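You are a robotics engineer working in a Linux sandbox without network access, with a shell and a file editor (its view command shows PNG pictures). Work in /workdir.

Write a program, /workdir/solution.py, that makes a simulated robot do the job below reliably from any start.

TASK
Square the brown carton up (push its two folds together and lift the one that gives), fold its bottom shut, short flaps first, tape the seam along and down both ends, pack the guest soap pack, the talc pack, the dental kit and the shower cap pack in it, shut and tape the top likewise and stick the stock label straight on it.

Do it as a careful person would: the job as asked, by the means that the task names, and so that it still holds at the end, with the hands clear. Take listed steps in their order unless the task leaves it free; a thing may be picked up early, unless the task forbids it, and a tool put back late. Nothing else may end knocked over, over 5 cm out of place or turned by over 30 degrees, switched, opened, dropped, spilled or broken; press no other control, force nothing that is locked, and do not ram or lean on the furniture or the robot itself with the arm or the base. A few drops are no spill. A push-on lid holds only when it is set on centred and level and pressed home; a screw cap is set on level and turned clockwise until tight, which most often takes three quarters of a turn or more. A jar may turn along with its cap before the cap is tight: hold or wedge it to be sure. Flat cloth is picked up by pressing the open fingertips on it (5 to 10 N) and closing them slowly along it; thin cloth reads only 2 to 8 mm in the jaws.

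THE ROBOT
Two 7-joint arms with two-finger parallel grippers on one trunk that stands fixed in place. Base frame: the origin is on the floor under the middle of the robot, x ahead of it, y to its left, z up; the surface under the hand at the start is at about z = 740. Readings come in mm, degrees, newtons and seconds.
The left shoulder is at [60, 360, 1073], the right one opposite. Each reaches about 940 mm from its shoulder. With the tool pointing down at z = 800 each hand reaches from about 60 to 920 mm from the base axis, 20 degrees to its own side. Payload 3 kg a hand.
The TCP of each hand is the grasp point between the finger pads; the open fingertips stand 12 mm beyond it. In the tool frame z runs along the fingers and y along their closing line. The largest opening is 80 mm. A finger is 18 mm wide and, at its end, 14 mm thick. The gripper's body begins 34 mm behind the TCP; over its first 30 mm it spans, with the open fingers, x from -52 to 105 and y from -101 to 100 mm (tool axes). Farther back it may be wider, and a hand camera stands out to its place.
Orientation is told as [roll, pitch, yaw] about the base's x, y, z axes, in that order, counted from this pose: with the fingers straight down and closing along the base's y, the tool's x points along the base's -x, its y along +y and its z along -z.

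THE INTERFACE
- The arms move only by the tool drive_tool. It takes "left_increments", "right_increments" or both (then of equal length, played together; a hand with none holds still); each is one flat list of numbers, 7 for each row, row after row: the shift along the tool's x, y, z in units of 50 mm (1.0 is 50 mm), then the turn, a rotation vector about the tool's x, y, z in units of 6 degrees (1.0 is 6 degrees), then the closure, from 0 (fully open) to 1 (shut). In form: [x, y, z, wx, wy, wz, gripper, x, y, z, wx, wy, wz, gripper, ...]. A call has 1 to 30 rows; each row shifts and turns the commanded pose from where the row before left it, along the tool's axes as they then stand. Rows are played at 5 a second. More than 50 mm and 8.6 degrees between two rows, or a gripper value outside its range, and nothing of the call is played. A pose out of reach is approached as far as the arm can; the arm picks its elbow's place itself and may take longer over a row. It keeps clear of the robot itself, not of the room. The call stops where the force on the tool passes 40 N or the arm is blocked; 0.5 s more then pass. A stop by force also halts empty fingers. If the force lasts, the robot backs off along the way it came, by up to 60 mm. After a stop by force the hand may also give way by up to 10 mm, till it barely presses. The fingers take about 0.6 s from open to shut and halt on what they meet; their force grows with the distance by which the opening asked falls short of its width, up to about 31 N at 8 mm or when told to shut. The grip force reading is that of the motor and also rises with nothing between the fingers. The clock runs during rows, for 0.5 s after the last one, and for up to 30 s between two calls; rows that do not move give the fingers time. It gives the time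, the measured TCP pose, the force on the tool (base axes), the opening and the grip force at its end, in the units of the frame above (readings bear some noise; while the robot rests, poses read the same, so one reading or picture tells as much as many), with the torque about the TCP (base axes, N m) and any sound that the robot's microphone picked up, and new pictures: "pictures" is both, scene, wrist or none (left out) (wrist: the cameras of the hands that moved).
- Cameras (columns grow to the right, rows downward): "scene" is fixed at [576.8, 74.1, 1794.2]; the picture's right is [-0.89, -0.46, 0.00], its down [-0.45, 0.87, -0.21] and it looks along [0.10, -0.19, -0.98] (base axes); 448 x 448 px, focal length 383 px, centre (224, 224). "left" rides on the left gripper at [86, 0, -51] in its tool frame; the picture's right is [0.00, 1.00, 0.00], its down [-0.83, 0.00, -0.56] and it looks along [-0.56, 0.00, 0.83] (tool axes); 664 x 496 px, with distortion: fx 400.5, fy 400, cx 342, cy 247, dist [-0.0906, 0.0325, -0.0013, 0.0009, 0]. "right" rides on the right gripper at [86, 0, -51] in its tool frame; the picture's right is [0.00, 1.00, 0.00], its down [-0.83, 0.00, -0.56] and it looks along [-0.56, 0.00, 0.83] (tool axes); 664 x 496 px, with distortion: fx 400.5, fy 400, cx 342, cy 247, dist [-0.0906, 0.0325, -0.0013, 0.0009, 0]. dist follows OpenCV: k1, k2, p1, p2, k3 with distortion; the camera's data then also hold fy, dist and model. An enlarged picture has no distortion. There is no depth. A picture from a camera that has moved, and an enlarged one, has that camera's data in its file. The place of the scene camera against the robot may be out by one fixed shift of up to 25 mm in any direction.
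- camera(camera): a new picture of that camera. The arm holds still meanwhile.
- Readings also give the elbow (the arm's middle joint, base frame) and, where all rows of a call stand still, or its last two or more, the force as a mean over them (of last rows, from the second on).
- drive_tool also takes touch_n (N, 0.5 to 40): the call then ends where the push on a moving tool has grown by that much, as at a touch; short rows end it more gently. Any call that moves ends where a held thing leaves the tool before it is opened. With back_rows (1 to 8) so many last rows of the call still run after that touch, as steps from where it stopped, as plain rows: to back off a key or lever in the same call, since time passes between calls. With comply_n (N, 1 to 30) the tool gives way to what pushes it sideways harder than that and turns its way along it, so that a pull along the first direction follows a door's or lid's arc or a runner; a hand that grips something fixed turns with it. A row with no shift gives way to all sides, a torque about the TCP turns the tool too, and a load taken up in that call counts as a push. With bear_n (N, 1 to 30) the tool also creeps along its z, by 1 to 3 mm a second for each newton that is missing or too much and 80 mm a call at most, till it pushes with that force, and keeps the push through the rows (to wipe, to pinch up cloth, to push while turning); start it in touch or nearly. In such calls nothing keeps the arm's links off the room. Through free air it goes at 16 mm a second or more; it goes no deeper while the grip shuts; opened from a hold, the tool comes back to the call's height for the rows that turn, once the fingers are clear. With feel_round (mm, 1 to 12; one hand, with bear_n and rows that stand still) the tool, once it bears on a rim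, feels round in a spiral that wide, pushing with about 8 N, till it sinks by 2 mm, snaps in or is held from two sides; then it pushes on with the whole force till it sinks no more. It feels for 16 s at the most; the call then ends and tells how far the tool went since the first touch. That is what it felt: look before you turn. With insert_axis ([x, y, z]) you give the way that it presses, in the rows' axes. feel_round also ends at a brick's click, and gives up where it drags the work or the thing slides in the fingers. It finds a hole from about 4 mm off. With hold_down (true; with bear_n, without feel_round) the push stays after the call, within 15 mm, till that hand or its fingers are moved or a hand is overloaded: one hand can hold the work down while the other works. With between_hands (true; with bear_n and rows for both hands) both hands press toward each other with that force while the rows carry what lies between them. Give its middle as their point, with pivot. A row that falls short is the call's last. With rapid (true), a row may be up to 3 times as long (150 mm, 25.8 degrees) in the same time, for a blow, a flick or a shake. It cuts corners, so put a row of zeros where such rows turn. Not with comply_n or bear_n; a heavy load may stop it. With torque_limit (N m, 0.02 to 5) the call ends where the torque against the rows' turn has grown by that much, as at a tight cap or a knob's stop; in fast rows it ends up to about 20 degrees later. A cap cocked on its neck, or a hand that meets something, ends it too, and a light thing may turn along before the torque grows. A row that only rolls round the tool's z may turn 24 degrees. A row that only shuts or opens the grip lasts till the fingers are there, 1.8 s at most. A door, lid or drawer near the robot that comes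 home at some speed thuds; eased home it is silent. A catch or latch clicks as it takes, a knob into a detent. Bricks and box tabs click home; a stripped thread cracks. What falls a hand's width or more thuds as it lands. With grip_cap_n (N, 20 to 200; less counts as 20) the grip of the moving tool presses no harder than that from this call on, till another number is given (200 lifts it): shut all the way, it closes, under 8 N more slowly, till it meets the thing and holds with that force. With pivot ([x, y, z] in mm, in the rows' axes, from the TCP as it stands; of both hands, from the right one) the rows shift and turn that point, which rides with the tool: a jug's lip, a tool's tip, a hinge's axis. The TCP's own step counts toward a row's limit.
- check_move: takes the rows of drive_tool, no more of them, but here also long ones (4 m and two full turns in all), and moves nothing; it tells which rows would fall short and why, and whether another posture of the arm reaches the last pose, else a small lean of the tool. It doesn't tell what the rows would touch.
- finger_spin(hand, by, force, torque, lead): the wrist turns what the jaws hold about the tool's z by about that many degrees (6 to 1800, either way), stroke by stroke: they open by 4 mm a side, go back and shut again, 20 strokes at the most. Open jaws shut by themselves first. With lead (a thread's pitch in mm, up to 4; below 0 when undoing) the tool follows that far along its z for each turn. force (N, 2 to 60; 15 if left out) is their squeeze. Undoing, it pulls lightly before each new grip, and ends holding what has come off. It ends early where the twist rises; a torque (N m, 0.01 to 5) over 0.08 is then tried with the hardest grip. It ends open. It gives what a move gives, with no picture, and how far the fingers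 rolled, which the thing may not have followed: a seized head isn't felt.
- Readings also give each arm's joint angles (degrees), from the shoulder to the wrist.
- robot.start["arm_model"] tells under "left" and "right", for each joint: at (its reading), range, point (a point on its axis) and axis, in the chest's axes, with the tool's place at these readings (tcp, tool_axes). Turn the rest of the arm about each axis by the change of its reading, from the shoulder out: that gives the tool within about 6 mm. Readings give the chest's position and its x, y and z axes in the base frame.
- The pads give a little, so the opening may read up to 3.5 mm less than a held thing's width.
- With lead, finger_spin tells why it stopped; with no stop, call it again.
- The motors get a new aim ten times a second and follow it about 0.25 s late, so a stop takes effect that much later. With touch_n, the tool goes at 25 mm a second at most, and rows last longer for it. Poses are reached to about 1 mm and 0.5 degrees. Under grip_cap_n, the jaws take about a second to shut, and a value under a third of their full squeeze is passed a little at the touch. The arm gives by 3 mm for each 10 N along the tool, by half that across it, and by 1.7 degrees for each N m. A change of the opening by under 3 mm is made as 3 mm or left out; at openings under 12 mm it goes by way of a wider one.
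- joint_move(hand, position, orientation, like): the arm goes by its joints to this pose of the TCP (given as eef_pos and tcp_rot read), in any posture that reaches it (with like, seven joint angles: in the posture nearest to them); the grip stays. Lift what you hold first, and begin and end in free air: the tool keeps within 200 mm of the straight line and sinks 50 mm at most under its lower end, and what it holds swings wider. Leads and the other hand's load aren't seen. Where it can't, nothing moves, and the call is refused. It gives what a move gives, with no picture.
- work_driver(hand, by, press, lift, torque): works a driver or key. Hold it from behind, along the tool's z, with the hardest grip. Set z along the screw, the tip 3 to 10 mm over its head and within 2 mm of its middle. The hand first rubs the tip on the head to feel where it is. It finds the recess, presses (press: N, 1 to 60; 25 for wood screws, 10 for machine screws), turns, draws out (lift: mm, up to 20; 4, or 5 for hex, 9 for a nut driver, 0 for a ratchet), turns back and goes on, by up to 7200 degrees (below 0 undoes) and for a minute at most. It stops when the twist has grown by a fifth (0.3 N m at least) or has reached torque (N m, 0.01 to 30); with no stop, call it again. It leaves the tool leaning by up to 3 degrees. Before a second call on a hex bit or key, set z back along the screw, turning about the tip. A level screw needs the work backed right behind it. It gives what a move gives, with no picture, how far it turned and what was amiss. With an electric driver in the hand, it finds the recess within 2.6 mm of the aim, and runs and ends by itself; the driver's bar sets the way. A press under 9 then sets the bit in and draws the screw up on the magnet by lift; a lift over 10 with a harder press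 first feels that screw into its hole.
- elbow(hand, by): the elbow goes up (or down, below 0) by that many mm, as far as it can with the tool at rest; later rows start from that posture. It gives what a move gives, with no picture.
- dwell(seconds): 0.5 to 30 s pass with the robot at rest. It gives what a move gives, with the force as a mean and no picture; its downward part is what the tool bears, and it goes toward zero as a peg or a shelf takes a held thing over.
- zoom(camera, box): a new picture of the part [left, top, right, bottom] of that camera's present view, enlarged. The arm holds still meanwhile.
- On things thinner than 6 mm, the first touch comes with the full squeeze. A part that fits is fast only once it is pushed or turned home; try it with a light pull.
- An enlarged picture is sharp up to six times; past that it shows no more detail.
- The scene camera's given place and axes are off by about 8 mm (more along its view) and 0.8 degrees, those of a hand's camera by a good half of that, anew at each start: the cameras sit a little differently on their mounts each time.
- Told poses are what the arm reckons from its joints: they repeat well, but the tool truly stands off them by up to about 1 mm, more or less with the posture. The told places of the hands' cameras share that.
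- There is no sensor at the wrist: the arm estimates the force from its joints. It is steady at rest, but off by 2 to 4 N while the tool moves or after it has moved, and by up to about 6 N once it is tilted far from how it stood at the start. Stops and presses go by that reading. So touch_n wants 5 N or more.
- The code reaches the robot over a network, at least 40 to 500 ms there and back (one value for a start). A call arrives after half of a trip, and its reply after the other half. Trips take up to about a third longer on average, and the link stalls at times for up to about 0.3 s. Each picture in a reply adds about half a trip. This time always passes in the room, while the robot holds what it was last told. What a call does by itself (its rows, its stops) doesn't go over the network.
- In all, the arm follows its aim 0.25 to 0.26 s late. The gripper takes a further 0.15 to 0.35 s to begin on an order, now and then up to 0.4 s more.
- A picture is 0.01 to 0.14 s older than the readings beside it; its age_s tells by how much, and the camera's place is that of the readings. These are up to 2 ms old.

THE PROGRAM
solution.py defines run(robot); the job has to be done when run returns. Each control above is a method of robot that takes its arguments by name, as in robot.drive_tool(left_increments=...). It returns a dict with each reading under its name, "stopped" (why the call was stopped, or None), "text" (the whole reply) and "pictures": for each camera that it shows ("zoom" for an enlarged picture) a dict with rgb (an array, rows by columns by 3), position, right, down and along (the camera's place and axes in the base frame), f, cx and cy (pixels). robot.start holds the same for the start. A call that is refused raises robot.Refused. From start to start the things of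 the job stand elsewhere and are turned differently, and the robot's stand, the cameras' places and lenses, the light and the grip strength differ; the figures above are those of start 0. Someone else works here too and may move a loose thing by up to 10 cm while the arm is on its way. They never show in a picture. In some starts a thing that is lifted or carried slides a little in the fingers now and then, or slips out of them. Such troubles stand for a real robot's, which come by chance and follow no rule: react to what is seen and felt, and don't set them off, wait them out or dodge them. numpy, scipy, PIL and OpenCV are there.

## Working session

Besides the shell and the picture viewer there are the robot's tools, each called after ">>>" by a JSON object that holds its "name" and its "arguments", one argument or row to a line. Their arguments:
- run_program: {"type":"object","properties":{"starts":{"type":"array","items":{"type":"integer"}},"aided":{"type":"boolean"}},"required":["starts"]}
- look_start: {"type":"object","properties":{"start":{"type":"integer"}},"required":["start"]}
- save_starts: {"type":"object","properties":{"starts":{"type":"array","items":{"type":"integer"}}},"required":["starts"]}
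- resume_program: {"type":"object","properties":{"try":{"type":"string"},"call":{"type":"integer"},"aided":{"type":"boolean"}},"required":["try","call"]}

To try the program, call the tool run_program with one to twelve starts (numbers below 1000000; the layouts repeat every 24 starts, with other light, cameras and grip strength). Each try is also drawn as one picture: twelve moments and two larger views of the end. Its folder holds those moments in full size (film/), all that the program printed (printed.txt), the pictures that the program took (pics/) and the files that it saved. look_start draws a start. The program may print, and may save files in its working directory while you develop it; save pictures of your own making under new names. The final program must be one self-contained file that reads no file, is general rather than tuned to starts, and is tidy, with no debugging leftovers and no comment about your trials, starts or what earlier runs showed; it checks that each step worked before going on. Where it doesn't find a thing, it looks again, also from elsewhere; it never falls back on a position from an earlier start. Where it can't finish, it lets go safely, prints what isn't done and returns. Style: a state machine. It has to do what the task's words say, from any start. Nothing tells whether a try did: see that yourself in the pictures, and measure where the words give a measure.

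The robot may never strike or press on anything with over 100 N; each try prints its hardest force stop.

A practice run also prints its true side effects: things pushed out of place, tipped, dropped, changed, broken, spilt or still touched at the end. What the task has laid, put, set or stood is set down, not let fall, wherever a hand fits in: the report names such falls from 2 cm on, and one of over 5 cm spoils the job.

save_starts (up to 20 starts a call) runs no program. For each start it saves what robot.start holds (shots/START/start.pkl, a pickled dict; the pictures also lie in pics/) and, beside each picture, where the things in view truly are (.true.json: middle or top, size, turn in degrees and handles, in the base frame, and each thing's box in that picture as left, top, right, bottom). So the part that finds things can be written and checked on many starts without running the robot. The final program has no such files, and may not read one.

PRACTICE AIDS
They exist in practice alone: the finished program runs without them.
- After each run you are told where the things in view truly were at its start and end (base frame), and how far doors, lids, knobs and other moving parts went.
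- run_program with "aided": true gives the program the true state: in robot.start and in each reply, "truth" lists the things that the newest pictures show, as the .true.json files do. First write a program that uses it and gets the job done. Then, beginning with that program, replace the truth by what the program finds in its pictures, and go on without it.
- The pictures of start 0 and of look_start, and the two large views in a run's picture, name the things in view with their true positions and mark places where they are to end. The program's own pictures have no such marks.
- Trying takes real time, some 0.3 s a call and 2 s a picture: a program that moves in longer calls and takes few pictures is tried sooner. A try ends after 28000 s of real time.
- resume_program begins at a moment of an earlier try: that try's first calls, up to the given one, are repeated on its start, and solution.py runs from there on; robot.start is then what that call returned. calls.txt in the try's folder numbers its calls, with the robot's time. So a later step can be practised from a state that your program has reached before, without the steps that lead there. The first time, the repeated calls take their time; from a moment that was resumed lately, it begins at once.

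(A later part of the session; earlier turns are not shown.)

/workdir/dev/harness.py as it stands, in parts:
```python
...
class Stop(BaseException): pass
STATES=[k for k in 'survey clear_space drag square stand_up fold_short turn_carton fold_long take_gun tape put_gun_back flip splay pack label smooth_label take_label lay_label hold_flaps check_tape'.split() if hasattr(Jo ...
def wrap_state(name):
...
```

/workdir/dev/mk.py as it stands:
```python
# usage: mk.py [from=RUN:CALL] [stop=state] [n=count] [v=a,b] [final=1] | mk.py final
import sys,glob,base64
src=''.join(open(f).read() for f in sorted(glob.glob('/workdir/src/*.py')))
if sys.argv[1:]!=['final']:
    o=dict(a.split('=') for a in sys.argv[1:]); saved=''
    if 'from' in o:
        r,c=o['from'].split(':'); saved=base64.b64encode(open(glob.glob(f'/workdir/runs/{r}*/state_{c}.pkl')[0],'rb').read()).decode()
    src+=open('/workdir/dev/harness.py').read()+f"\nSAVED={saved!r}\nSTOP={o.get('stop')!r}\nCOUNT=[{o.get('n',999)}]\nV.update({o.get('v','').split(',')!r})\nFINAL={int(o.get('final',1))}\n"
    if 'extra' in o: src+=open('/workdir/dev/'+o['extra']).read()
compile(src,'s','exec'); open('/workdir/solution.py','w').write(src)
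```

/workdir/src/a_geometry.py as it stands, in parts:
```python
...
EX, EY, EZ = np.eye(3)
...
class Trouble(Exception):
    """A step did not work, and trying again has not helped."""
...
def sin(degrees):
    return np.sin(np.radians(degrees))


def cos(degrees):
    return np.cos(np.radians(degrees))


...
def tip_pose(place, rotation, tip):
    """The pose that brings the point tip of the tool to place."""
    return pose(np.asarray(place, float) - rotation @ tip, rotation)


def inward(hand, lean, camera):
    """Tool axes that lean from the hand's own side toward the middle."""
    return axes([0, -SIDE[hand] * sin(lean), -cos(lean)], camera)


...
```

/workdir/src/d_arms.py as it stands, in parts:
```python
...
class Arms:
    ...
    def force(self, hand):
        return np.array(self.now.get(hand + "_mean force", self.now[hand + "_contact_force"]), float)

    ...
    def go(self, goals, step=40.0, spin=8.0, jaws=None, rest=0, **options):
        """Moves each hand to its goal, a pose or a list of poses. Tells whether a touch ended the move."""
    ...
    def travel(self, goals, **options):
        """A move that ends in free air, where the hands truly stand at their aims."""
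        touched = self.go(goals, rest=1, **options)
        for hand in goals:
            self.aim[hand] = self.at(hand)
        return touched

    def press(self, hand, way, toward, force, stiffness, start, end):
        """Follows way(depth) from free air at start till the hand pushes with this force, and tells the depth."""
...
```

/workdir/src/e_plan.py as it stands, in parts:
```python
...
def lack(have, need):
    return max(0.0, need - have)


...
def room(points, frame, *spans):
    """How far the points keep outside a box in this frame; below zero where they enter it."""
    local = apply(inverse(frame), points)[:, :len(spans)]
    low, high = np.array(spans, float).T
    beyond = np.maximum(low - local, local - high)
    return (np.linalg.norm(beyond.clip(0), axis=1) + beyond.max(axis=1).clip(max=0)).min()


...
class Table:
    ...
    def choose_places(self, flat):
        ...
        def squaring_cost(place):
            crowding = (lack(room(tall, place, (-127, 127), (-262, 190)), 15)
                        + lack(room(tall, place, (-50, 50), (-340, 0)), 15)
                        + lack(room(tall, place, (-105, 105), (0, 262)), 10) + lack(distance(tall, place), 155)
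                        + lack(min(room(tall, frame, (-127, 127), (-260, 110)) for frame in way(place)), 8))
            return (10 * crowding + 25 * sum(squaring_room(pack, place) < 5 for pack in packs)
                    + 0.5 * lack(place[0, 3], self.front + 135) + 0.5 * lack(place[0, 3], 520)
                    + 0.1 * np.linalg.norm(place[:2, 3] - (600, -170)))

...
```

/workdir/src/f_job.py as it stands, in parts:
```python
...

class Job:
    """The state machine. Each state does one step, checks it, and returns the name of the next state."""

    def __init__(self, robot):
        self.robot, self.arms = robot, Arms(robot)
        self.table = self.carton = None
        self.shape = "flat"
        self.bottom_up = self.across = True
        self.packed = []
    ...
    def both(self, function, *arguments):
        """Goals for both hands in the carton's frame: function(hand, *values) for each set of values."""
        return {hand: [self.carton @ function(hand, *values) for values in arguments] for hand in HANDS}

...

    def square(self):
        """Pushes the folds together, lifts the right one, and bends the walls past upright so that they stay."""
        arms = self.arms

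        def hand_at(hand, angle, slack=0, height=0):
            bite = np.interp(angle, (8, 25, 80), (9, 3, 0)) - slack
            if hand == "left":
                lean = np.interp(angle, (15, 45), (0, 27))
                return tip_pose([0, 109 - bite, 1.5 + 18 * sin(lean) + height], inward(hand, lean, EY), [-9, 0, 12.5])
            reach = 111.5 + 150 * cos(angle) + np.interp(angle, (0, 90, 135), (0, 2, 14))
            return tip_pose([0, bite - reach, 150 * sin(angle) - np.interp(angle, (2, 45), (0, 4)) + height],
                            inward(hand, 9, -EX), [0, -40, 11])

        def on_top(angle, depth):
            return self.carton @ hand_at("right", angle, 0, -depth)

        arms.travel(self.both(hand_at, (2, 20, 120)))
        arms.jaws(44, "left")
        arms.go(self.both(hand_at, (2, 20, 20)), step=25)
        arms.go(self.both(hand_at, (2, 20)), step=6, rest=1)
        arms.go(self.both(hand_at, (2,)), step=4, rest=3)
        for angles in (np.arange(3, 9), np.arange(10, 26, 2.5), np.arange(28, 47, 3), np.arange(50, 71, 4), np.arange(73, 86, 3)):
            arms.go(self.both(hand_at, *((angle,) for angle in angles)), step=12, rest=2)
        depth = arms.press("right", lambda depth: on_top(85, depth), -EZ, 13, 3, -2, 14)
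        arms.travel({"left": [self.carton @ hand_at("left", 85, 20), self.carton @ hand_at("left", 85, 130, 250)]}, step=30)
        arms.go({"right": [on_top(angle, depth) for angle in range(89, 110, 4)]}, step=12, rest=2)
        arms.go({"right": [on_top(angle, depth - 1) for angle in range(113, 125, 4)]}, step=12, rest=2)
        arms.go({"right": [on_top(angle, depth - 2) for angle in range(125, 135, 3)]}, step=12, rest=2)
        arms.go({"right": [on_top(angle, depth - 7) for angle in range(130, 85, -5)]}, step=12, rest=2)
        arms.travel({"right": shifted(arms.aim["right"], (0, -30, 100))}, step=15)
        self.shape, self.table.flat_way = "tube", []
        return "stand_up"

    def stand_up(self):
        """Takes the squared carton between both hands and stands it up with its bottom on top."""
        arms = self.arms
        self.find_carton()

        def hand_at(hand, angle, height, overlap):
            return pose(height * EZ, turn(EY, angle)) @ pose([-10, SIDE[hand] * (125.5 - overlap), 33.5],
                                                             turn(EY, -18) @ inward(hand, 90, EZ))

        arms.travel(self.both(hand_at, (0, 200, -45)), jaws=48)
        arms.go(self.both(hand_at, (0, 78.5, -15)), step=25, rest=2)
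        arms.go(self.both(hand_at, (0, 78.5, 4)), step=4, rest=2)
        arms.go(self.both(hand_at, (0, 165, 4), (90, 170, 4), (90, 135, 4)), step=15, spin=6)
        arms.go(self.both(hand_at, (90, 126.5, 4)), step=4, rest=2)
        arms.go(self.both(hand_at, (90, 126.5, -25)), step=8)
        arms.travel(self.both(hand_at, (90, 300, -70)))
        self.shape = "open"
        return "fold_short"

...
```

```bash
cd /workdir; python3 - <<'EOF'
s=open('src/f_job.py').read()
a=s.index("    def square(self):"); b=s.index("    def stand_up(self):")
s=s[:a]+'''    def square(self):
        """Pushes the folds together and lifts the right one, so that the walls part and stay a little apart."""
        arms = self.arms

        def hand_at(hand, angle, slack=0, height=0):
            bite = np.interp(angle, (8, 25, 65), (11, 3, 1)) - slack
            if hand == "left":
                return backstop(np.interp(angle, (15, 45), (0, 27)), bite, height)
            place = [0, bite - 110 - 150 * cos(angle) - 4 * sin(angle), 1.5 + 150 * sin(angle) + height]
            return tip_pose(place, inward(hand, np.interp(angle, (25, 60), (-8, 0)), -EY), [-9, 0, 12.5])

        arms.travel(self.both(hand_at, (0, 22, 120)), jaws=44)
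        arms.go(self.both(hand_at, (0, 22, 20)), step=25)
        arms.go(self.both(hand_at, (0, 22)), step=6, rest=1)
        arms.go(self.both(hand_at, (0,)), step=4, rest=3)
        arms.go(self.both(hand_at, *((angle,) for angle in (*range(1, 9), *range(10, 26, 3)))), step=12, rest=2)
        if -arms.force("right")[1] > 16:
            raise Trouble("the folds do not give")
        arms.go(self.both(hand_at, *((angle,) for angle in range(29, 70, 4))), step=12, rest=2)
        arms.go({"right": [self.carton @ hand_at("right", angle, 2) for angle in range(62, 12, -6)]}, step=15, rest=2)
        arms.travel({"right": [self.carton @ hand_at("right", 14, 25), self.carton @ hand_at("right", 14, 25, 90)]})
        return "set_walls"

    def set_walls(self):
        """Takes the right fold between the fingers and bends the walls past upright, so that they stay upright."""
        arms = self.arms

        def hook(angle, slack=0, height=0):
            reach = 111.5 + 150 * cos(angle) + np.interp(angle, (20, 85, 135), (-2, 2, 14)) + slack
            return self.carton @ tip_pose([0, -reach, 150 * sin(angle) - 4 + height], inward("right", 9, -EX), [0, -40, 11])

        arms.travel({"right": hook(20, 25, 70)}, jaws=80)
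        arms.go({"right": [hook(20, 25), hook(20)]}, step=10, rest=2)
        arms.go({"right": [hook(angle) for angle in range(25, 56, 5)]}, step=12, rest=2)
        arms.go({"right": [hook(angle) for angle in range(60, 86, 5)]}, step=12, rest=2)
        depth = arms.press("right", lambda depth: hook(85, 0, -depth), -EZ, 13, 3, 0, 14)
        arms.travel({"left": [self.carton @ backstop(27, -20, 0), self.carton @ backstop(27, -130, 250)]}, step=30)
        arms.go({"right": [hook(angle, 0, -depth) for angle in range(89, 110, 4)]}, step=12, rest=2)
        arms.go({"right": [hook(angle, 0, 1 - depth) for angle in range(113, 125, 4)]}, step=12, rest=2)
        arms.go({"right": [hook(angle, 0, 2 - depth) for angle in range(125, 135, 3)]}, step=12, rest=2)
        arms.go({"right": [hook(angle, 0, 7 - depth) for angle in range(130, 85, -5)]}, step=12, rest=2)
        arms.travel({"right": hook(90, 30, 100)}, step=15)
        self.shape, self.table.flat_way = "tube", []
        return "stand_up"

'''+s[b:]
s=s.replace('''class Job:''','''def backstop(lean, bite, height):
    """The left hand with its fingertips at the flat carton's left fold."""
    return tip_pose([0, 109 - bite, 1.5 + 18 * sin(lean) + height], inward("left", lean, EY), [-9, 0, 12.5])


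class Job:''')
open('src/f_job.py','w').write(s)
s=open('src/e_plan.py').read()
s=s.replace('''                        + lack(room(tall, place, (-105, 105), (0, 262)), 10)''','''                        + lack(room(tall, place, (-105, 105), (-315, 262)), 10)''')
open('src/e_plan.py','w').write(s)
EOF
sed -i 's/drag square stand_up/drag square set_walls stand_up/' dev/harness.py
python3 dev/mk.py from=052:31 stop=turn_carton v=square,set_walls,stand_up,fold_short
cat > dev/p.sh <<'EOF'
#!/bin/bash
# print the log of the newest run (or of run $1)
cd /workdir/runs; for d in $(ls -d ${1:-$(ls -d [0-9]* | tail -1)}*); do echo "== $d"; cut -c1-${2:-200} $d/printed.txt; done
EOF
chmod +x dev/p.sh
```

```text
(no output)
```

>>> {"name": "resume_program", "arguments": {
  "try": "052_start6",
  "call": 31,
  "aided": true
}}

```text
start 6: the program ran to its end; ended at 156 s after 42 calls; force stops 0; side effects: none; picture: runs/055_start6/film.png
truly, at the start (base frame, mm): brown carton middle [594.0, -94.0, 742.0], turned -78.0 degrees; guest soap pack middle [638.0, 109.0, 756.0], turned 29.0 degrees; brown carton inside top [551.0, -104.0, 818.0], turned -78.0 degrees; talc pack middle [518.0, 127.0, 757.0], turned -121.0 degrees; dental kit middle [556.0, 240.0, 754.0], turned -16.0 degrees; shower cap pack middle [693.0, 293.0, 754.0], turned 89.0 degrees; stock label middle [818.0, 93.0, 815.0], turned -61.0 degrees; brown carton back bottom flap middle [538.0, -259.0, 751.0], turned to 0.0 degrees (shut 90.0, open 0.0); brown carton back wall middle [625.0, -241.0, 751.0], turned to 178.0 degrees (shut 90.0, open 0.0); brown carton front bottom flap middle [508.0, -113.0, 742.0], turned to 0.0 degrees (shut 90.0, open 0.0); brown carton left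 bottom flap middle [504.0, -78.0, 748.0], turned to 0.0 degrees (shut 90.0, open 0.0); brown carton left wall middle [587.0, -60.0, 748.0], turned to 2.0 degrees (shut 90.0, open 0.0); brown carton back top flap middle [712.0, -223.0, 751.0], turned to 0.0 degrees (shut 90.0, open 0.0); brown carton front top flap middle [681.0, -76.0, 742.0], turned to 0.0 degrees (shut 90.0, open 0.0); brown carton left top flap middle [670.0, -43.0, 748.0], turned to 0.0 degrees (shut 90.0, open 0.0); blue tape gun middle [701.0, -497.0, 769.0], turned 4.0 degrees
truly, at the end (base frame, mm): brown carton middle [532.0, -168.0, 866.0], turned -91.0 degrees; guest soap pack middle [681.0, 159.0, 756.0], turned -31.0 degrees; brown carton inside top [609.0, -169.0, 911.0], turned -91.0 degrees; talc pack middle [518.0, 127.0, 757.0], turned -121.0 degrees; dental kit middle [556.0, 240.0, 754.0], turned -16.0 degrees; shower cap pack middle [693.0, 293.0, 754.0], turned 89.0 degrees; stock label middle [818.0, 93.0, 815.0], turned -61.0 degrees; brown carton right bottom flap middle [608.0, -243.0, 919.0], turned to 80.6 degrees (shut 90.0, open 0.0); brown carton left bottom flap middle [610.0, -95.0, 918.0], turned to 83.4 degrees (shut 90.0, open 0.0); brown carton left wall middle [610.0, -57.0, 866.0], turned to 90.1 degrees (shut 90.0, open 0.0); brown carton right wall middle [608.0, -281.0, 866.0], turned to 90.1 degrees (shut 90.0, open 0.0); brown carton back bottom flap middle [686.0, -170.0, 955.0], turned to 0.0 degrees (shut 90.0, open 0.0); brown carton front bottom flap middle [532.0, -168.0, 955.0], turned to 0.1 degrees (shut 90.0, open 0.0); brown carton back wall middle [686.0, -170.0, 866.0], turned to 89.9 degrees (shut 90.0, open 0.0); brown carton left top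 flap middle [610.0, -57.0, 782.0], turned to 0.0 degrees (shut 90.0, open 0.0); brown carton right top flap middle [608.0, -281.0, 782.0], turned to -0.0 degrees (shut 90.0, open 0.0)
truly, parts that move: brown carton back bottom flap turns from 90 (shut) to 0 (open) degrees: 0 at the start, 0 to 0 on the way, 0 at the end; brown carton back wall turns from 90 (shut) to 0 (open) degrees: 178 at the start, 45 to 178 on the way, 89.9 at the end; brown carton front bottom flap turns from 90 (shut) to 0 (open) degrees: 0 at the start, 0 to 0.1 on the way, 0.1 at the end; brown carton left bottom flap turns from 90 (shut) to 0 (open) degrees: 0 at the start, 0 to 154.5 on the way, 83.4 at the end; brown carton left wall turns from 90 (shut) to 0 (open) degrees: 2 at the start, 2 to 135.1 on the way, 90.1 at the end; brown carton back top flap turns from 90 (shut) to 0 (open) degrees: 0 at the start, 0 to 0.5 on the way, 0.5 at the end; brown carton front top flap turns from 90 (shut) to 0 (open) degrees: 0 at the start, 0 to 0.5 on the way, 0.5 at the end; brown carton left top flap turns from 90 (shut) to 0 (open) degrees: 0 at the start, 0 to 0 on the way, 0 at the end
057.] e=[-1.4  0.2  0.7] F=[-0.5 -1.3 -0.8] o=79.8 R p=[ 611. -352. 1057.] e=[-0.1  0.2  0.6] F=[-0.6  0.6  0.7] o=80.0  
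    carton [ 609.3 -165.5] -0.4 s=0.38 | bbf=0 btf=0 bw=96.5 lbf=0 ltf=0 lw=83.5 rbf=-0 rtf=-0 rw=83.5  C=[609.0, -164.0, 742.0] -90.0 tilt 0
    #57 L p=[601.   5. 973.] e=[ 0.  -0.  -0.8] F=[-0.9 -1.2  1. ] o=47.8 R p=[ 598. -336.  974.] e=[ 0.2 -0.5  0.1] F=[-1.4  0.  -1.2] o=48.0  
    #58 L p=[600. -24. 852.] e=[-0.3  0.8 -0.1] F=[-0.6 -1.5 -0.4] o=47.8 R p=[ 598. -306.  851.] e=[ 0.1  0.2 -1. ] F=[-1.9 -0.7 -1. ] o=48.0  
    #59 L p=[602. -39. 852.] e=[ 1.4  5.2 -0.4] F=[-1.5  8.8  2.1] o=47.8 R p=[ 599. -292.  851.] e=[ 0.3 -4.6 -0.6] F=[-1.3 -9.2 -0.6] o=48.0  
    #60 L p=[646. -39. 884.] e=[ 1.8  4.8 -1.1] F=[-0.2  9.2 -0.6] o=47.8 R p=[ 642. -292.  885.] e=[ 0.3 -4.3 -0.3] F=[-1.5 -9.  -0.8] o=48.0  
    #61 L p=[645. -39. 876.] e=[ 1.2  5.  -0.6] F=[0.2 8.9 0.4] o=47.8 R p=[ 643. -291.  877.] e=[ 0.9 -4.2  0.7] F=[-1.1 -7.7  2.6] o=48.0  
    #62 L p=[644. -14. 876.] e=[0.2 0.8 0. ] F=[ 0.2 -3.1 -0.9] o=47.8 R p=[ 642. -316.  876.] e=[ 0.5  0.3 -0.5] F=[-3.5  1.2 -1.5] o=48.0  
    #63 L p=[ 643.   30. 1050.] e=[-1.   0.   0.4] F=[-0.5 -1.   0.5] o=47.8 R p=[ 641. -361. 1050.] e=[-0.  -0.1 -0.5] F=[-1.5 -0.7 -1.4] o=48.0  
[fold_short] call 63 t=132
    #65 L p=[ 611.   40. 1056.] e=[ 0.4 -0.   0. ] F=[ 0.5 -0.6  0.1] o=79.8 R p=[ 608. -370. 1056.] e=[ 0.1  1.  -0.3] F=[-0.6 -1.4  1.6] o=80.0  
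    carton [ 611.5 -168.5] 1.7 s=0.58 | bbf=0 btf=0.1 bw=90.8 fbf=0.1 ftf=0.3 lbf=0 ltf=0 lw=89.2 rbf=-0 rtf=-0 rw=89.2  C=[533.0, -164.0, 866.0] -90.0 tilt 90
    #68 L p=[ 605.   42. 1039.] e=[ 0.2  0.7 -0.3] F=[-0.3 -1.1  0.2] o=79.8 R p=[ 618. -379. 1039.] e=[ 0.1 -0.9 -0.7] F=[-1.1 -0.9  2.3] o=80.0  
    #69 L p=[606.  16. 959.] e=[-0.4 -0.9 -0.3] F=[-0.7 -1.   1.1] o=79.8 R p=[ 617. -354.  960.] e=[-0.1  0.7  1.1] F=[-1.3 -1.   2.2] o=80.0  
    #70 L p=[607. -34. 881.] e=[-0.3 -1.5  0.5] F=[-0.5 -5.2  1.8] o=80.0 R p=[ 616. -302.  883.] e=[0.  2.1 2.3] F=[-1.9  3.2  3.8] o=80.0  
    #71 L p=[607. -38. 948.] e=[-0.3 -1.1 -0.5] F=[-0.3 -1.1 -1.1] o=79.8 R p=[ 615. -300.  950.] e=[-0.4  0.1  1.6] F=[-0.7  0.1  0.7] o=80.0  
    #72 L p=[ 606.   -7. 1048.] e=[-0.4 -0.6 -0. ] F=[ 0.1 -0.9 -0.4] o=79.8 R p=[ 616. -331. 1049.] e=[-0.3  0.   0.7] F=[-0.8 -0.1  1.4] o=80.0  
STOP at turn_carton 72
END 72 155.6
bbf=0 btf=0.5 bw=89.9 fbf=0.1 ftf=0.5 lbf=83.4 ltf=0 lw=90.1 rbf=80.6 rtf=-0 rw=90.1  C=[532.0, -168.0, 866.0] -91.0 tilt 90
```

```bash
cd /workdir; ls; ls dev src; wc -l src/*; cat dev/mk.py dev/harness.py dev/p.sh
```

```text
dev
pics
runs
shots
solution.py
src
start0
dev:
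base0.py
dbg.py
e1.py
e10.py
e11.py
e12.py
e13.py
e14.py
e15.py
e16.py
e17.py
e18.py
e19.py
e2.py
e20.py
e21.py
e22.py
e23.py
e24.py
e25.py
e26.py
e27.py
e28.py
e29.py
e3.py
e30.py
e31.py
e32.py
e33.py
e4.py
e5.py
e6.py
e7.py
e8.py
e9.py
gun.py
harness.py
k1.py
k2.py
kin.py
last.py
lay.py
lib.py
m1.png
m2.png
mk.py
mk.sh
mont.py
mounts.pkl
off.py
ortho.py
p.sh
pv.py
r_000_left.png
r_000_right.png
r_000_scene.png
r_001_right.png
r_002_zoom.png
r_003_right.png
r_003_zoom.png
r_004_right.png
r_005_right.png
r_006_right.png
r_008_right.png
r_011_right.png
r_012_left.png
r_013_left.png
r_014_left.png
r_017_left.png
r_018_right.png
r_018_scene.png
r_019_left.png
r_020_left.png
steps.py
t1.py
t_col.py
t_find.py
t_geo.py
t_m3.py
t_m4.py
t_mount.py
t_mount2.py
t_plan.py
t_show.py
t_sv.py
vis.py

src:
a_geometry.py
b_view.py
c_find.py
d_arms.py
e_plan.py
f_job.py
  104 src/a_geometry.py
  143 src/b_view.py
  145 src/c_find.py
  131 src/d_arms.py
  208 src/e_plan.py
  545 src/f_job.py
 1276 total
# usage: mk.py [from=RUN:CALL] [stop=state] [n=count] [v=a,b] [final=1] | mk.py final
import sys,glob,base64
src=''.join(open(f).read() for f in sorted(glob.glob('/workdir/src/*.py')))
if sys.argv[1:]!=['final']:
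    o=dict(a.split('=') for a in sys.argv[1:]); saved=''
    if 'from' in o:
        r,c=o['from'].split(':'); saved=base64.b64encode(open(glob.glob(f'/workdir/runs/{r}*/state_{c}.pkl')[0],'rb').read()).decode()
    src+=open('/workdir/dev/harness.py').read()+f"\nSAVED={saved!r}\nSTOP={o.get('stop')!r}\nCOUNT=[{o.get('n',999)}]\nV.update({o.get('v','').split(',')!r})\nFINAL={int(o.get('final',1))}\n"
    if 'extra' in o: src+=open('/workdir/dev/'+o['extra']).read()
compile(src,'s','exec'); open('/workdir/solution.py','w').write(src)

# ======== dev harness
import pickle, base64, time, traceback
np.set_printoptions(precision=1, suppress=True, linewidth=220)
class Counting:
    def __init__(self, robot, n):
        self._r=robot; self.n=n; self.start=robot.start; self.Refused=robot.Refused; self.truth={}; self.note(robot.start)
    def note(self,r):
        for t in r.get('truth',[]) or []: self.truth[t['name']]=t
        if r.get('truth'): self.last=r['truth']
    def __getattr__(self,k):
        f=getattr(self._r,k)
        def g(**kw):
            self.n+=1; r=f(**kw); self.note(r); return r
        return g
V=set(); CUR=['']
_go=Arms.go
def _vgo(self,goals,*a,**o):
    try: return _go(self,goals,*a,**o)
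    finally:
        extra=[l for l in self.now['text'].split('\n') if not l.startswith(('time_s','left_','right_','chest','left joints','right joints','stops so far','hardest press','heard'))]
        if CUR[0] in V or 'all' in V or (extra and 'touch_n' not in o):
            s=f'    #{self.robot.n}'
            for h in goals: s+=f" {h[0].upper()} p={self.at(h)[:3,3].round()} e={self.at(h)[:3,3]-self.aim[h][:3,3]} F={self.force(h)} o={self.opening(h)}"
            print(s,self.heard[:60],' / '.join(extra)[:260])
Arms.go=_vgo
_fit=fit
FITS=[]
def fit(views,model,guesses,*a,**o):
    r=_fit(views,model,guesses,*a,**o); FITS.append(r)
    if 'fit' in V and CUR[0]!='survey' and r[0] is not None: print(f'    fit {model[0][0][0]} {r[0][:2,3]} {yaw_of(r[0]):.1f} s={r[1]:.2f} moved {gap(r[0],guesses[0])[0]:.1f}')
    return r
def flaps(robot):
    T={t['name'].replace('brown carton ',''):t for t in getattr(robot,'last',[])}; s=''
    for n,t in sorted(T.items()):
        if 'now' in t: s+=f"{''.join(w[0] for w in n.split())}={t['now']:g} "
    c=T.get('brown carton',{}); return f"{s} C={c.get('centre')} {c.get('yaw')} tilt {c.get('tilt')}"
_fc=Job.find_carton
def _vfc(self,*a,**o):
    try: return _fc(self,*a,**o)
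    finally: print(f'    carton {self.carton[:2,3]} {yaw_of(self.carton):.1f} s={FITS[-1][1]:.2f} | {flaps(self.robot)}')
Job.find_carton=_vfc
def cmp(job):
    T=job.robot.truth; tb=job.table; s=f'    front {tb.front} left {tb.left_end} Q {tb.squaring_place[:2,3]} W {tb.work_place[:2,3]} {yaw_of(tb.work_place):.0f};'
    for n,f,dy,per in [('brown carton',job.carton,90,180),('blue tape gun',tb.gun,0,360),('stock label',tb.feeder,90,180)]+[(n,p[0],0,180) for n,p in tb.packs.items()]:
        if n in T: s+=f" {n[:6]} {f[:2,3]-T[n]['centre'][:2]} {wrap(yaw_of(f)-T[n]['yaw']-dy,per):.1f}"
    print(s)
def state_of(job):
    d={k:v for k,v in job.__dict__.items() if k not in ('robot','arms','table')}
    return dict(job=d,table=job.table.__dict__ if job.table else None,arms={k:v for k,v in job.arms.__dict__.items() if k not in ('robot','now')},n=job.robot.n)
class Stop(BaseException): pass
STATES=[k for k in 'survey clear_space drag square set_walls stand_up fold_short turn_carton fold_long take_gun tape put_gun_back flip splay pack label smooth_label take_label lay_label hold_flaps check_tape'.split() if hasattr(Job,k)]
def wrap_state(name):
    f=getattr(Job,name)
    def g(self):
        if COUNT[0]<=0 or name==STOP: print('STOP at',name,self.robot.n); pickle.dump((name,state_of(self)),open(f'state_{self.robot.n}.pkl','wb')); raise Stop
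        COUNT[0]-=1; CUR[0]=name
        pickle.dump((name,state_of(self)),open(f'state_{self.robot.n}.pkl','wb'))
        print(f"[{name}] call {self.robot.n} t={self.arms.now['time_s']:.0f}")
        r=f(self)
        if name=='survey': cmp(self)
        return r
    setattr(Job,name,g)
for k in STATES: wrap_state(k)
def run(robot):
    if SAVED:
        name,st=pickle.loads(base64.b64decode(SAVED)); job=Job(Counting(robot,st['n'])); job.__dict__.update(st['job']); job.arms.__dict__.update(st['arms'])
        if st['table']: job.table=Table(0,0); job.table.__dict__.update(st['table'])
    else: name='survey'; job=Job(Counting(robot,0))
    try: job.run(name)
    except Stop: pass
    except Exception: print(traceback.format_exc()[-900:])
    print('END',job.robot.n,job.arms.now['time_s'])
    if FINAL: job.robot.camera(camera='scene'); print(flaps(job.robot))
#!/bin/bash
# print the log of the newest run (or of run $1)
cd /workdir/runs; for d in $(ls -d ${1:-$(ls -d [0-9]* | tail -1)}*); do echo "== $d"; cut -c1-${2:-200} $d/printed.txt; done
```

```bash
cd /workdir; cat src/a_geometry.py src/b_view.py
```

```text
"""Squares a flat carton, tapes its bottom, packs it, tapes its top and labels it, with two arms."""
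import collections
import itertools
import math

import cv2
import numpy as np
from scipy.optimize import least_squares
from scipy.spatial.transform import Rotation

EX, EY, EZ = np.eye(3)
DOWN = np.diag([-1.0, 1.0, -1.0])
HANDS = ("left", "right")
SIDE = {"left": 1, "right": -1}
SHOULDER = {"left": np.array([60.0, 360.0, 1073.0]), "right": np.array([60.0, -360.0, 1073.0])}
TABLE = 740.0


class Trouble(Exception):
    """A step did not work, and trying again has not helped."""


# ---------------------------------------------------------------- geometry

def sin(degrees):
    return np.sin(np.radians(degrees))


def cos(degrees):
    return np.cos(np.radians(degrees))


def wrap(degrees, period=360):
    return (degrees + period / 2) % period - period / 2


def unit(v):
    return np.asarray(v, float) / np.linalg.norm(v)


def turn(axis, degrees):
    return Rotation.from_rotvec(unit(axis) * math.radians(degrees)).as_matrix()


def axes(z, x):
    """Tool axes with the fingers along z and the camera's side as near to x as may be."""
    z = unit(z)
    x = unit(np.asarray(x, float) - z * np.dot(z, x))
    return np.column_stack([x, np.cross(z, x), z])


def pose(place, rotation=np.eye(3)):
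    T = np.eye(4)
    T[:3, :3], T[:3, 3] = rotation, place
    return T


def tip_pose(place, rotation, tip):
    """The pose that brings the point tip of the tool to place."""
    return pose(np.asarray(place, float) - rotation @ tip, rotation)


def inward(hand, lean, camera):
    """Tool axes that lean from the hand's own side toward the middle."""
    return axes([0, -SIDE[hand] * sin(lean), -cos(lean)], camera)


def on_table(x, y, yaw):
    return pose([x, y, TABLE], turn(EZ, yaw))


def yaw_of(T):
    return math.degrees(math.atan2(T[1, 0], T[0, 0]))


def inverse(T):
    return pose(-T[:3, :3].T @ T[:3, 3], T[:3, :3].T)


def apply(T, points):
    return np.asarray(points, float) @ T[:3, :3].T + T[:3, 3]


def shifted(T, by):
    return pose(T[:3, 3] + by, T[:3, :3])


def raised(T, by):
    return shifted(T, by * EZ)


def gap(A, B):
    """Distance and angle between two poses."""
    return (np.linalg.norm(A[:3, 3] - B[:3, 3]),
            math.degrees(Rotation.from_matrix(A[:3, :3].T @ B[:3, :3]).magnitude()))


def blend(A, B, share):
    twist = Rotation.from_matrix(A[:3, :3].T @ B[:3, :3]).as_rotvec()
    return pose(A[:3, 3] + share * (B[:3, 3] - A[:3, 3]), A[:3, :3] @ Rotation.from_rotvec(twist * share).as_matrix())


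def grid(*ranges):
    return np.array(list(itertools.product(*ranges)), float)


# ---------------------------------------------------------------- pictures

CAMERA_AT = np.array([86.0, 0.0, -51.0])
CAMERA_AXES = np.array([EY, unit([-0.83, 0, -0.56]), unit([-0.56, 0, 0.83])])
TONE = np.array([[1, -1, 0], [0, -1, 1], [0, 0.3, 0]], np.float32)
PAD = np.array([[9, 39.6, 10.1], [9, 49.0, 10.0], [9, 48.9, -5.3], [-9, 48.9, -5.0], [-9, 40.8, -4.8]])
PADS_IN_VIEW = np.array([0.0, 38.0, 92.0])


class Edges:
    """The edges of a model, cut into pieces of three points each."""

    def __init__(self, segments, piece=20.0):
        points, ways = [], []
        for a, b in np.asarray(segments, float):
            count = max(1, round(np.linalg.norm(b - a) / piece))
            shares = (np.arange(3 * count) + 0.5) / (3 * count)
            points += list(a + np.outer(shares, b - a))
            ways += [unit(b - a)] * (3 * count)
        self.points, self.ways = np.array(points), np.array(ways)


class View:
    """A picture of a hand's camera.

    Its tone is red over green, blue over green and brightness, as logarithms, counted from the table's tone.
    """

    def __init__(self, picture, mount=np.eye(4), table=0.0, opening=None):
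        told = pose(picture["position"], np.column_stack([picture[k] for k in ("right", "down", "along")]))
        self.pose = told @ mount
        self.place = self.pose[:3, 3]
        self.focus = np.array([picture["f"], picture["fy"]])
        self.centre = np.array([picture["cx"], picture["cy"]]) - 0.5
        self.distortion = picture["dist"]
        light = np.log(cv2.GaussianBlur(picture["rgb"].astype(np.float32), (0, 0), 0.8) + 12)
        self.tone = light @ TONE.T - np.float32(table)
        self.clear = np.ones(light.shape[:2], np.float32)
        self.smooth = {}
        if opening is not None:
            self.hide_fingers(told @ inverse(pose(CAMERA_AT, CAMERA_AXES.T)), opening)

    def hide_fingers(self, tool, opening):
        for side in (-1, 1):
            corners = [[x, side * (opening / 2 + y), z] for x in (-12, 12)
                       for y, z in ((-2, 14), (16, 14), (-2, -10), (19, -10), (10, -40), (36, -40))]
            self.hide(apply(tool, corners))

    def hide(self, points):
        """Leaves out what lies behind the hull of these points."""
        outline = cv2.convexHull(np.round(self.project(points)).clip(-5000, 5000).astype(np.int32))
        cv2.fillConvexPoly(self.clear, outline, 0.0)

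    def project(self, points):
        local = (np.asarray(points, float) - self.place) @ self.pose[:3, :3]
        depth = np.maximum(local[..., 2], 5.0)
        x, y = local[..., 0] / depth, local[..., 1] / depth
        k1, k2, p1, p2, k3 = self.distortion
        r = np.minimum(x * x + y * y, 2.0)
        gain = 1 + r * (k1 + r * (k2 + r * k3))
        return np.stack([x * gain + 2 * p1 * x * y + p2 * (r + 2 * x * x),
                         y * gain + 2 * p2 * x * y + p1 * (r + 2 * y * y)], -1) * self.focus + self.centre

    @staticmethod
    def sample(image, pixels):
        """The image at these pixels (rows by columns by 2); zero outside it."""
        return cv2.remap(image, pixels.astype(np.float32), None, cv2.INTER_LINEAR)

    def tones(self, points):
        """The tone at these points (rows by columns by 3), and whether they are in view."""
        pixels = self.project(points)
        return self.sample(self.tone, pixels), self.sample(self.clear, pixels) > 0.99

    def steps(self, points, ways, width):
        """For each piece of each of several placed models: the step in tone across it, and whether it is in view."""
        if width not in self.smooth:
            self.smooth[width] = cv2.GaussianBlur(self.tone, (0, 0), width / 2)
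        pixels = self.project(points)
        along = self.project(points + ways) - pixels
        across = along[..., ::-1] * (width, -width) / (np.linalg.norm(along, axis=-1, keepdims=True) + 1e-9)
        step = self.sample(self.smooth[width], pixels + across) - self.sample(self.smooth[width], pixels - across)
        seen = np.minimum(self.sample(self.clear, pixels + across), self.sample(self.clear, pixels - across))
        return (step.reshape(len(points), -1, 3, 3).mean(axis=2),
                seen.reshape(len(points), -1, 3).min(axis=2) > 0.99)


def find_mount(pictures):
    """How a hand's camera truly sits against its told place, from the pads of the open fingers in its pictures."""
    local = dict(position=CAMERA_AT, right=CAMERA_AXES[0], down=CAMERA_AXES[1], along=CAMERA_AXES[2])
    views = [View({**picture, **local}) for picture in pictures]
    mirrored = (PAD * (1, -1, 1))[::-1]
    edges = Edges([pair for pad in (PAD, mirrored) for pair in zip(pad, pad[1:])], piece=6)
    points, ways = (edges.points - CAMERA_AT) @ CAMERA_AXES.T, edges.ways @ CAMERA_AXES.T
    best = np.zeros(4)
    stages = [(14, 24, 21, 0, 7), (3, 6, 9, 0, 4), (1.2, 3, 7, 0.6, 3)] + [(0.4, 1.2, 5, 0.3, 1.5)] * 3
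    for reach, depth, count, roll, width in stages:
        span = np.linspace(-1, 1, count)
        tries = best + grid(reach * span, reach * span, depth * span, np.unique(np.linspace(-roll, roll, 5)))
        rolls = Rotation.from_euler("z", tries[:, 3:], degrees=True).as_matrix()
        placed = (points - tries[:, None, :3]) @ rolls @ CAMERA_AXES + CAMERA_AT
        score = sum(np.tanh(6 * view.steps(placed, ways @ rolls @ CAMERA_AXES, width)[0][..., 2]).mean(axis=1)
                    for view in views)
        best = tries[np.argmax(score)]
    return pose(best[:3], turn(EZ, best[3]))


def find_table_tone(views):
    """The tone of the bare table: that of the brighter part of its middle."""
    strip = grid(range(600, 780, 6), range(-750, 320, 6), [TABLE])[None]
    tones = np.concatenate([tone[seen] for tone, seen in (view.tones(strip) for view in views)])
    low, high = np.percentile(tones[:, 2], (55, 92))
    return np.median(tones[(tones[:, 2] >= low) & (tones[:, 2] <= high)], axis=0)


def find_table_edge(views, start, way, breadth):
    """How far from start, along way, the table begins; or the view begins, if the table's edge is out of it."""
    depths = np.arange(0, 360, 3)
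    points = start + depths[:, None, None] * way + np.outer(np.arange(0, breadth, 10), np.cross(EZ, way))
    tones, seen = zip(*(view.tones(points) for view in views))
    light = np.ma.array(np.array(tones)[..., 2], mask=~np.array(seen)).mean(axis=0)
    rise = np.ma.median(light[4:] - light[:-4], axis=1)
    return float(depths[2 + rise.argmax()] if rise.max() > 0.06 else depths[np.argmax(light.count(axis=1) > 0)])


def find_squint(sightings):
    """The turn of a camera about the finger pads that makes its sightings of things from two sides agree.

    A sighting is a pair of a view and the place of the thing in it.
    """
    def turned(angles):
        return tip_pose(PADS_IN_VIEW, Rotation.from_euler("xy", angles, degrees=True).as_matrix(), PADS_IN_VIEW)

    def place(view, seen_at, angles):
        camera = view.pose @ turned(angles)
        ray = camera[:3, :3] @ apply(inverse(view.pose), seen_at)
        return (camera[:3, 3] + ray * (seen_at[2] - camera[2, 3]) / ray[2])[:2]

    def misses(angles):
        return np.concatenate([place(*one, angles) - place(*other, angles) for one, other in sightings] + [angles])

    return turned(least_squares(misses, np.zeros(2), loss="soft_l1", f_scale=2).x)
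```

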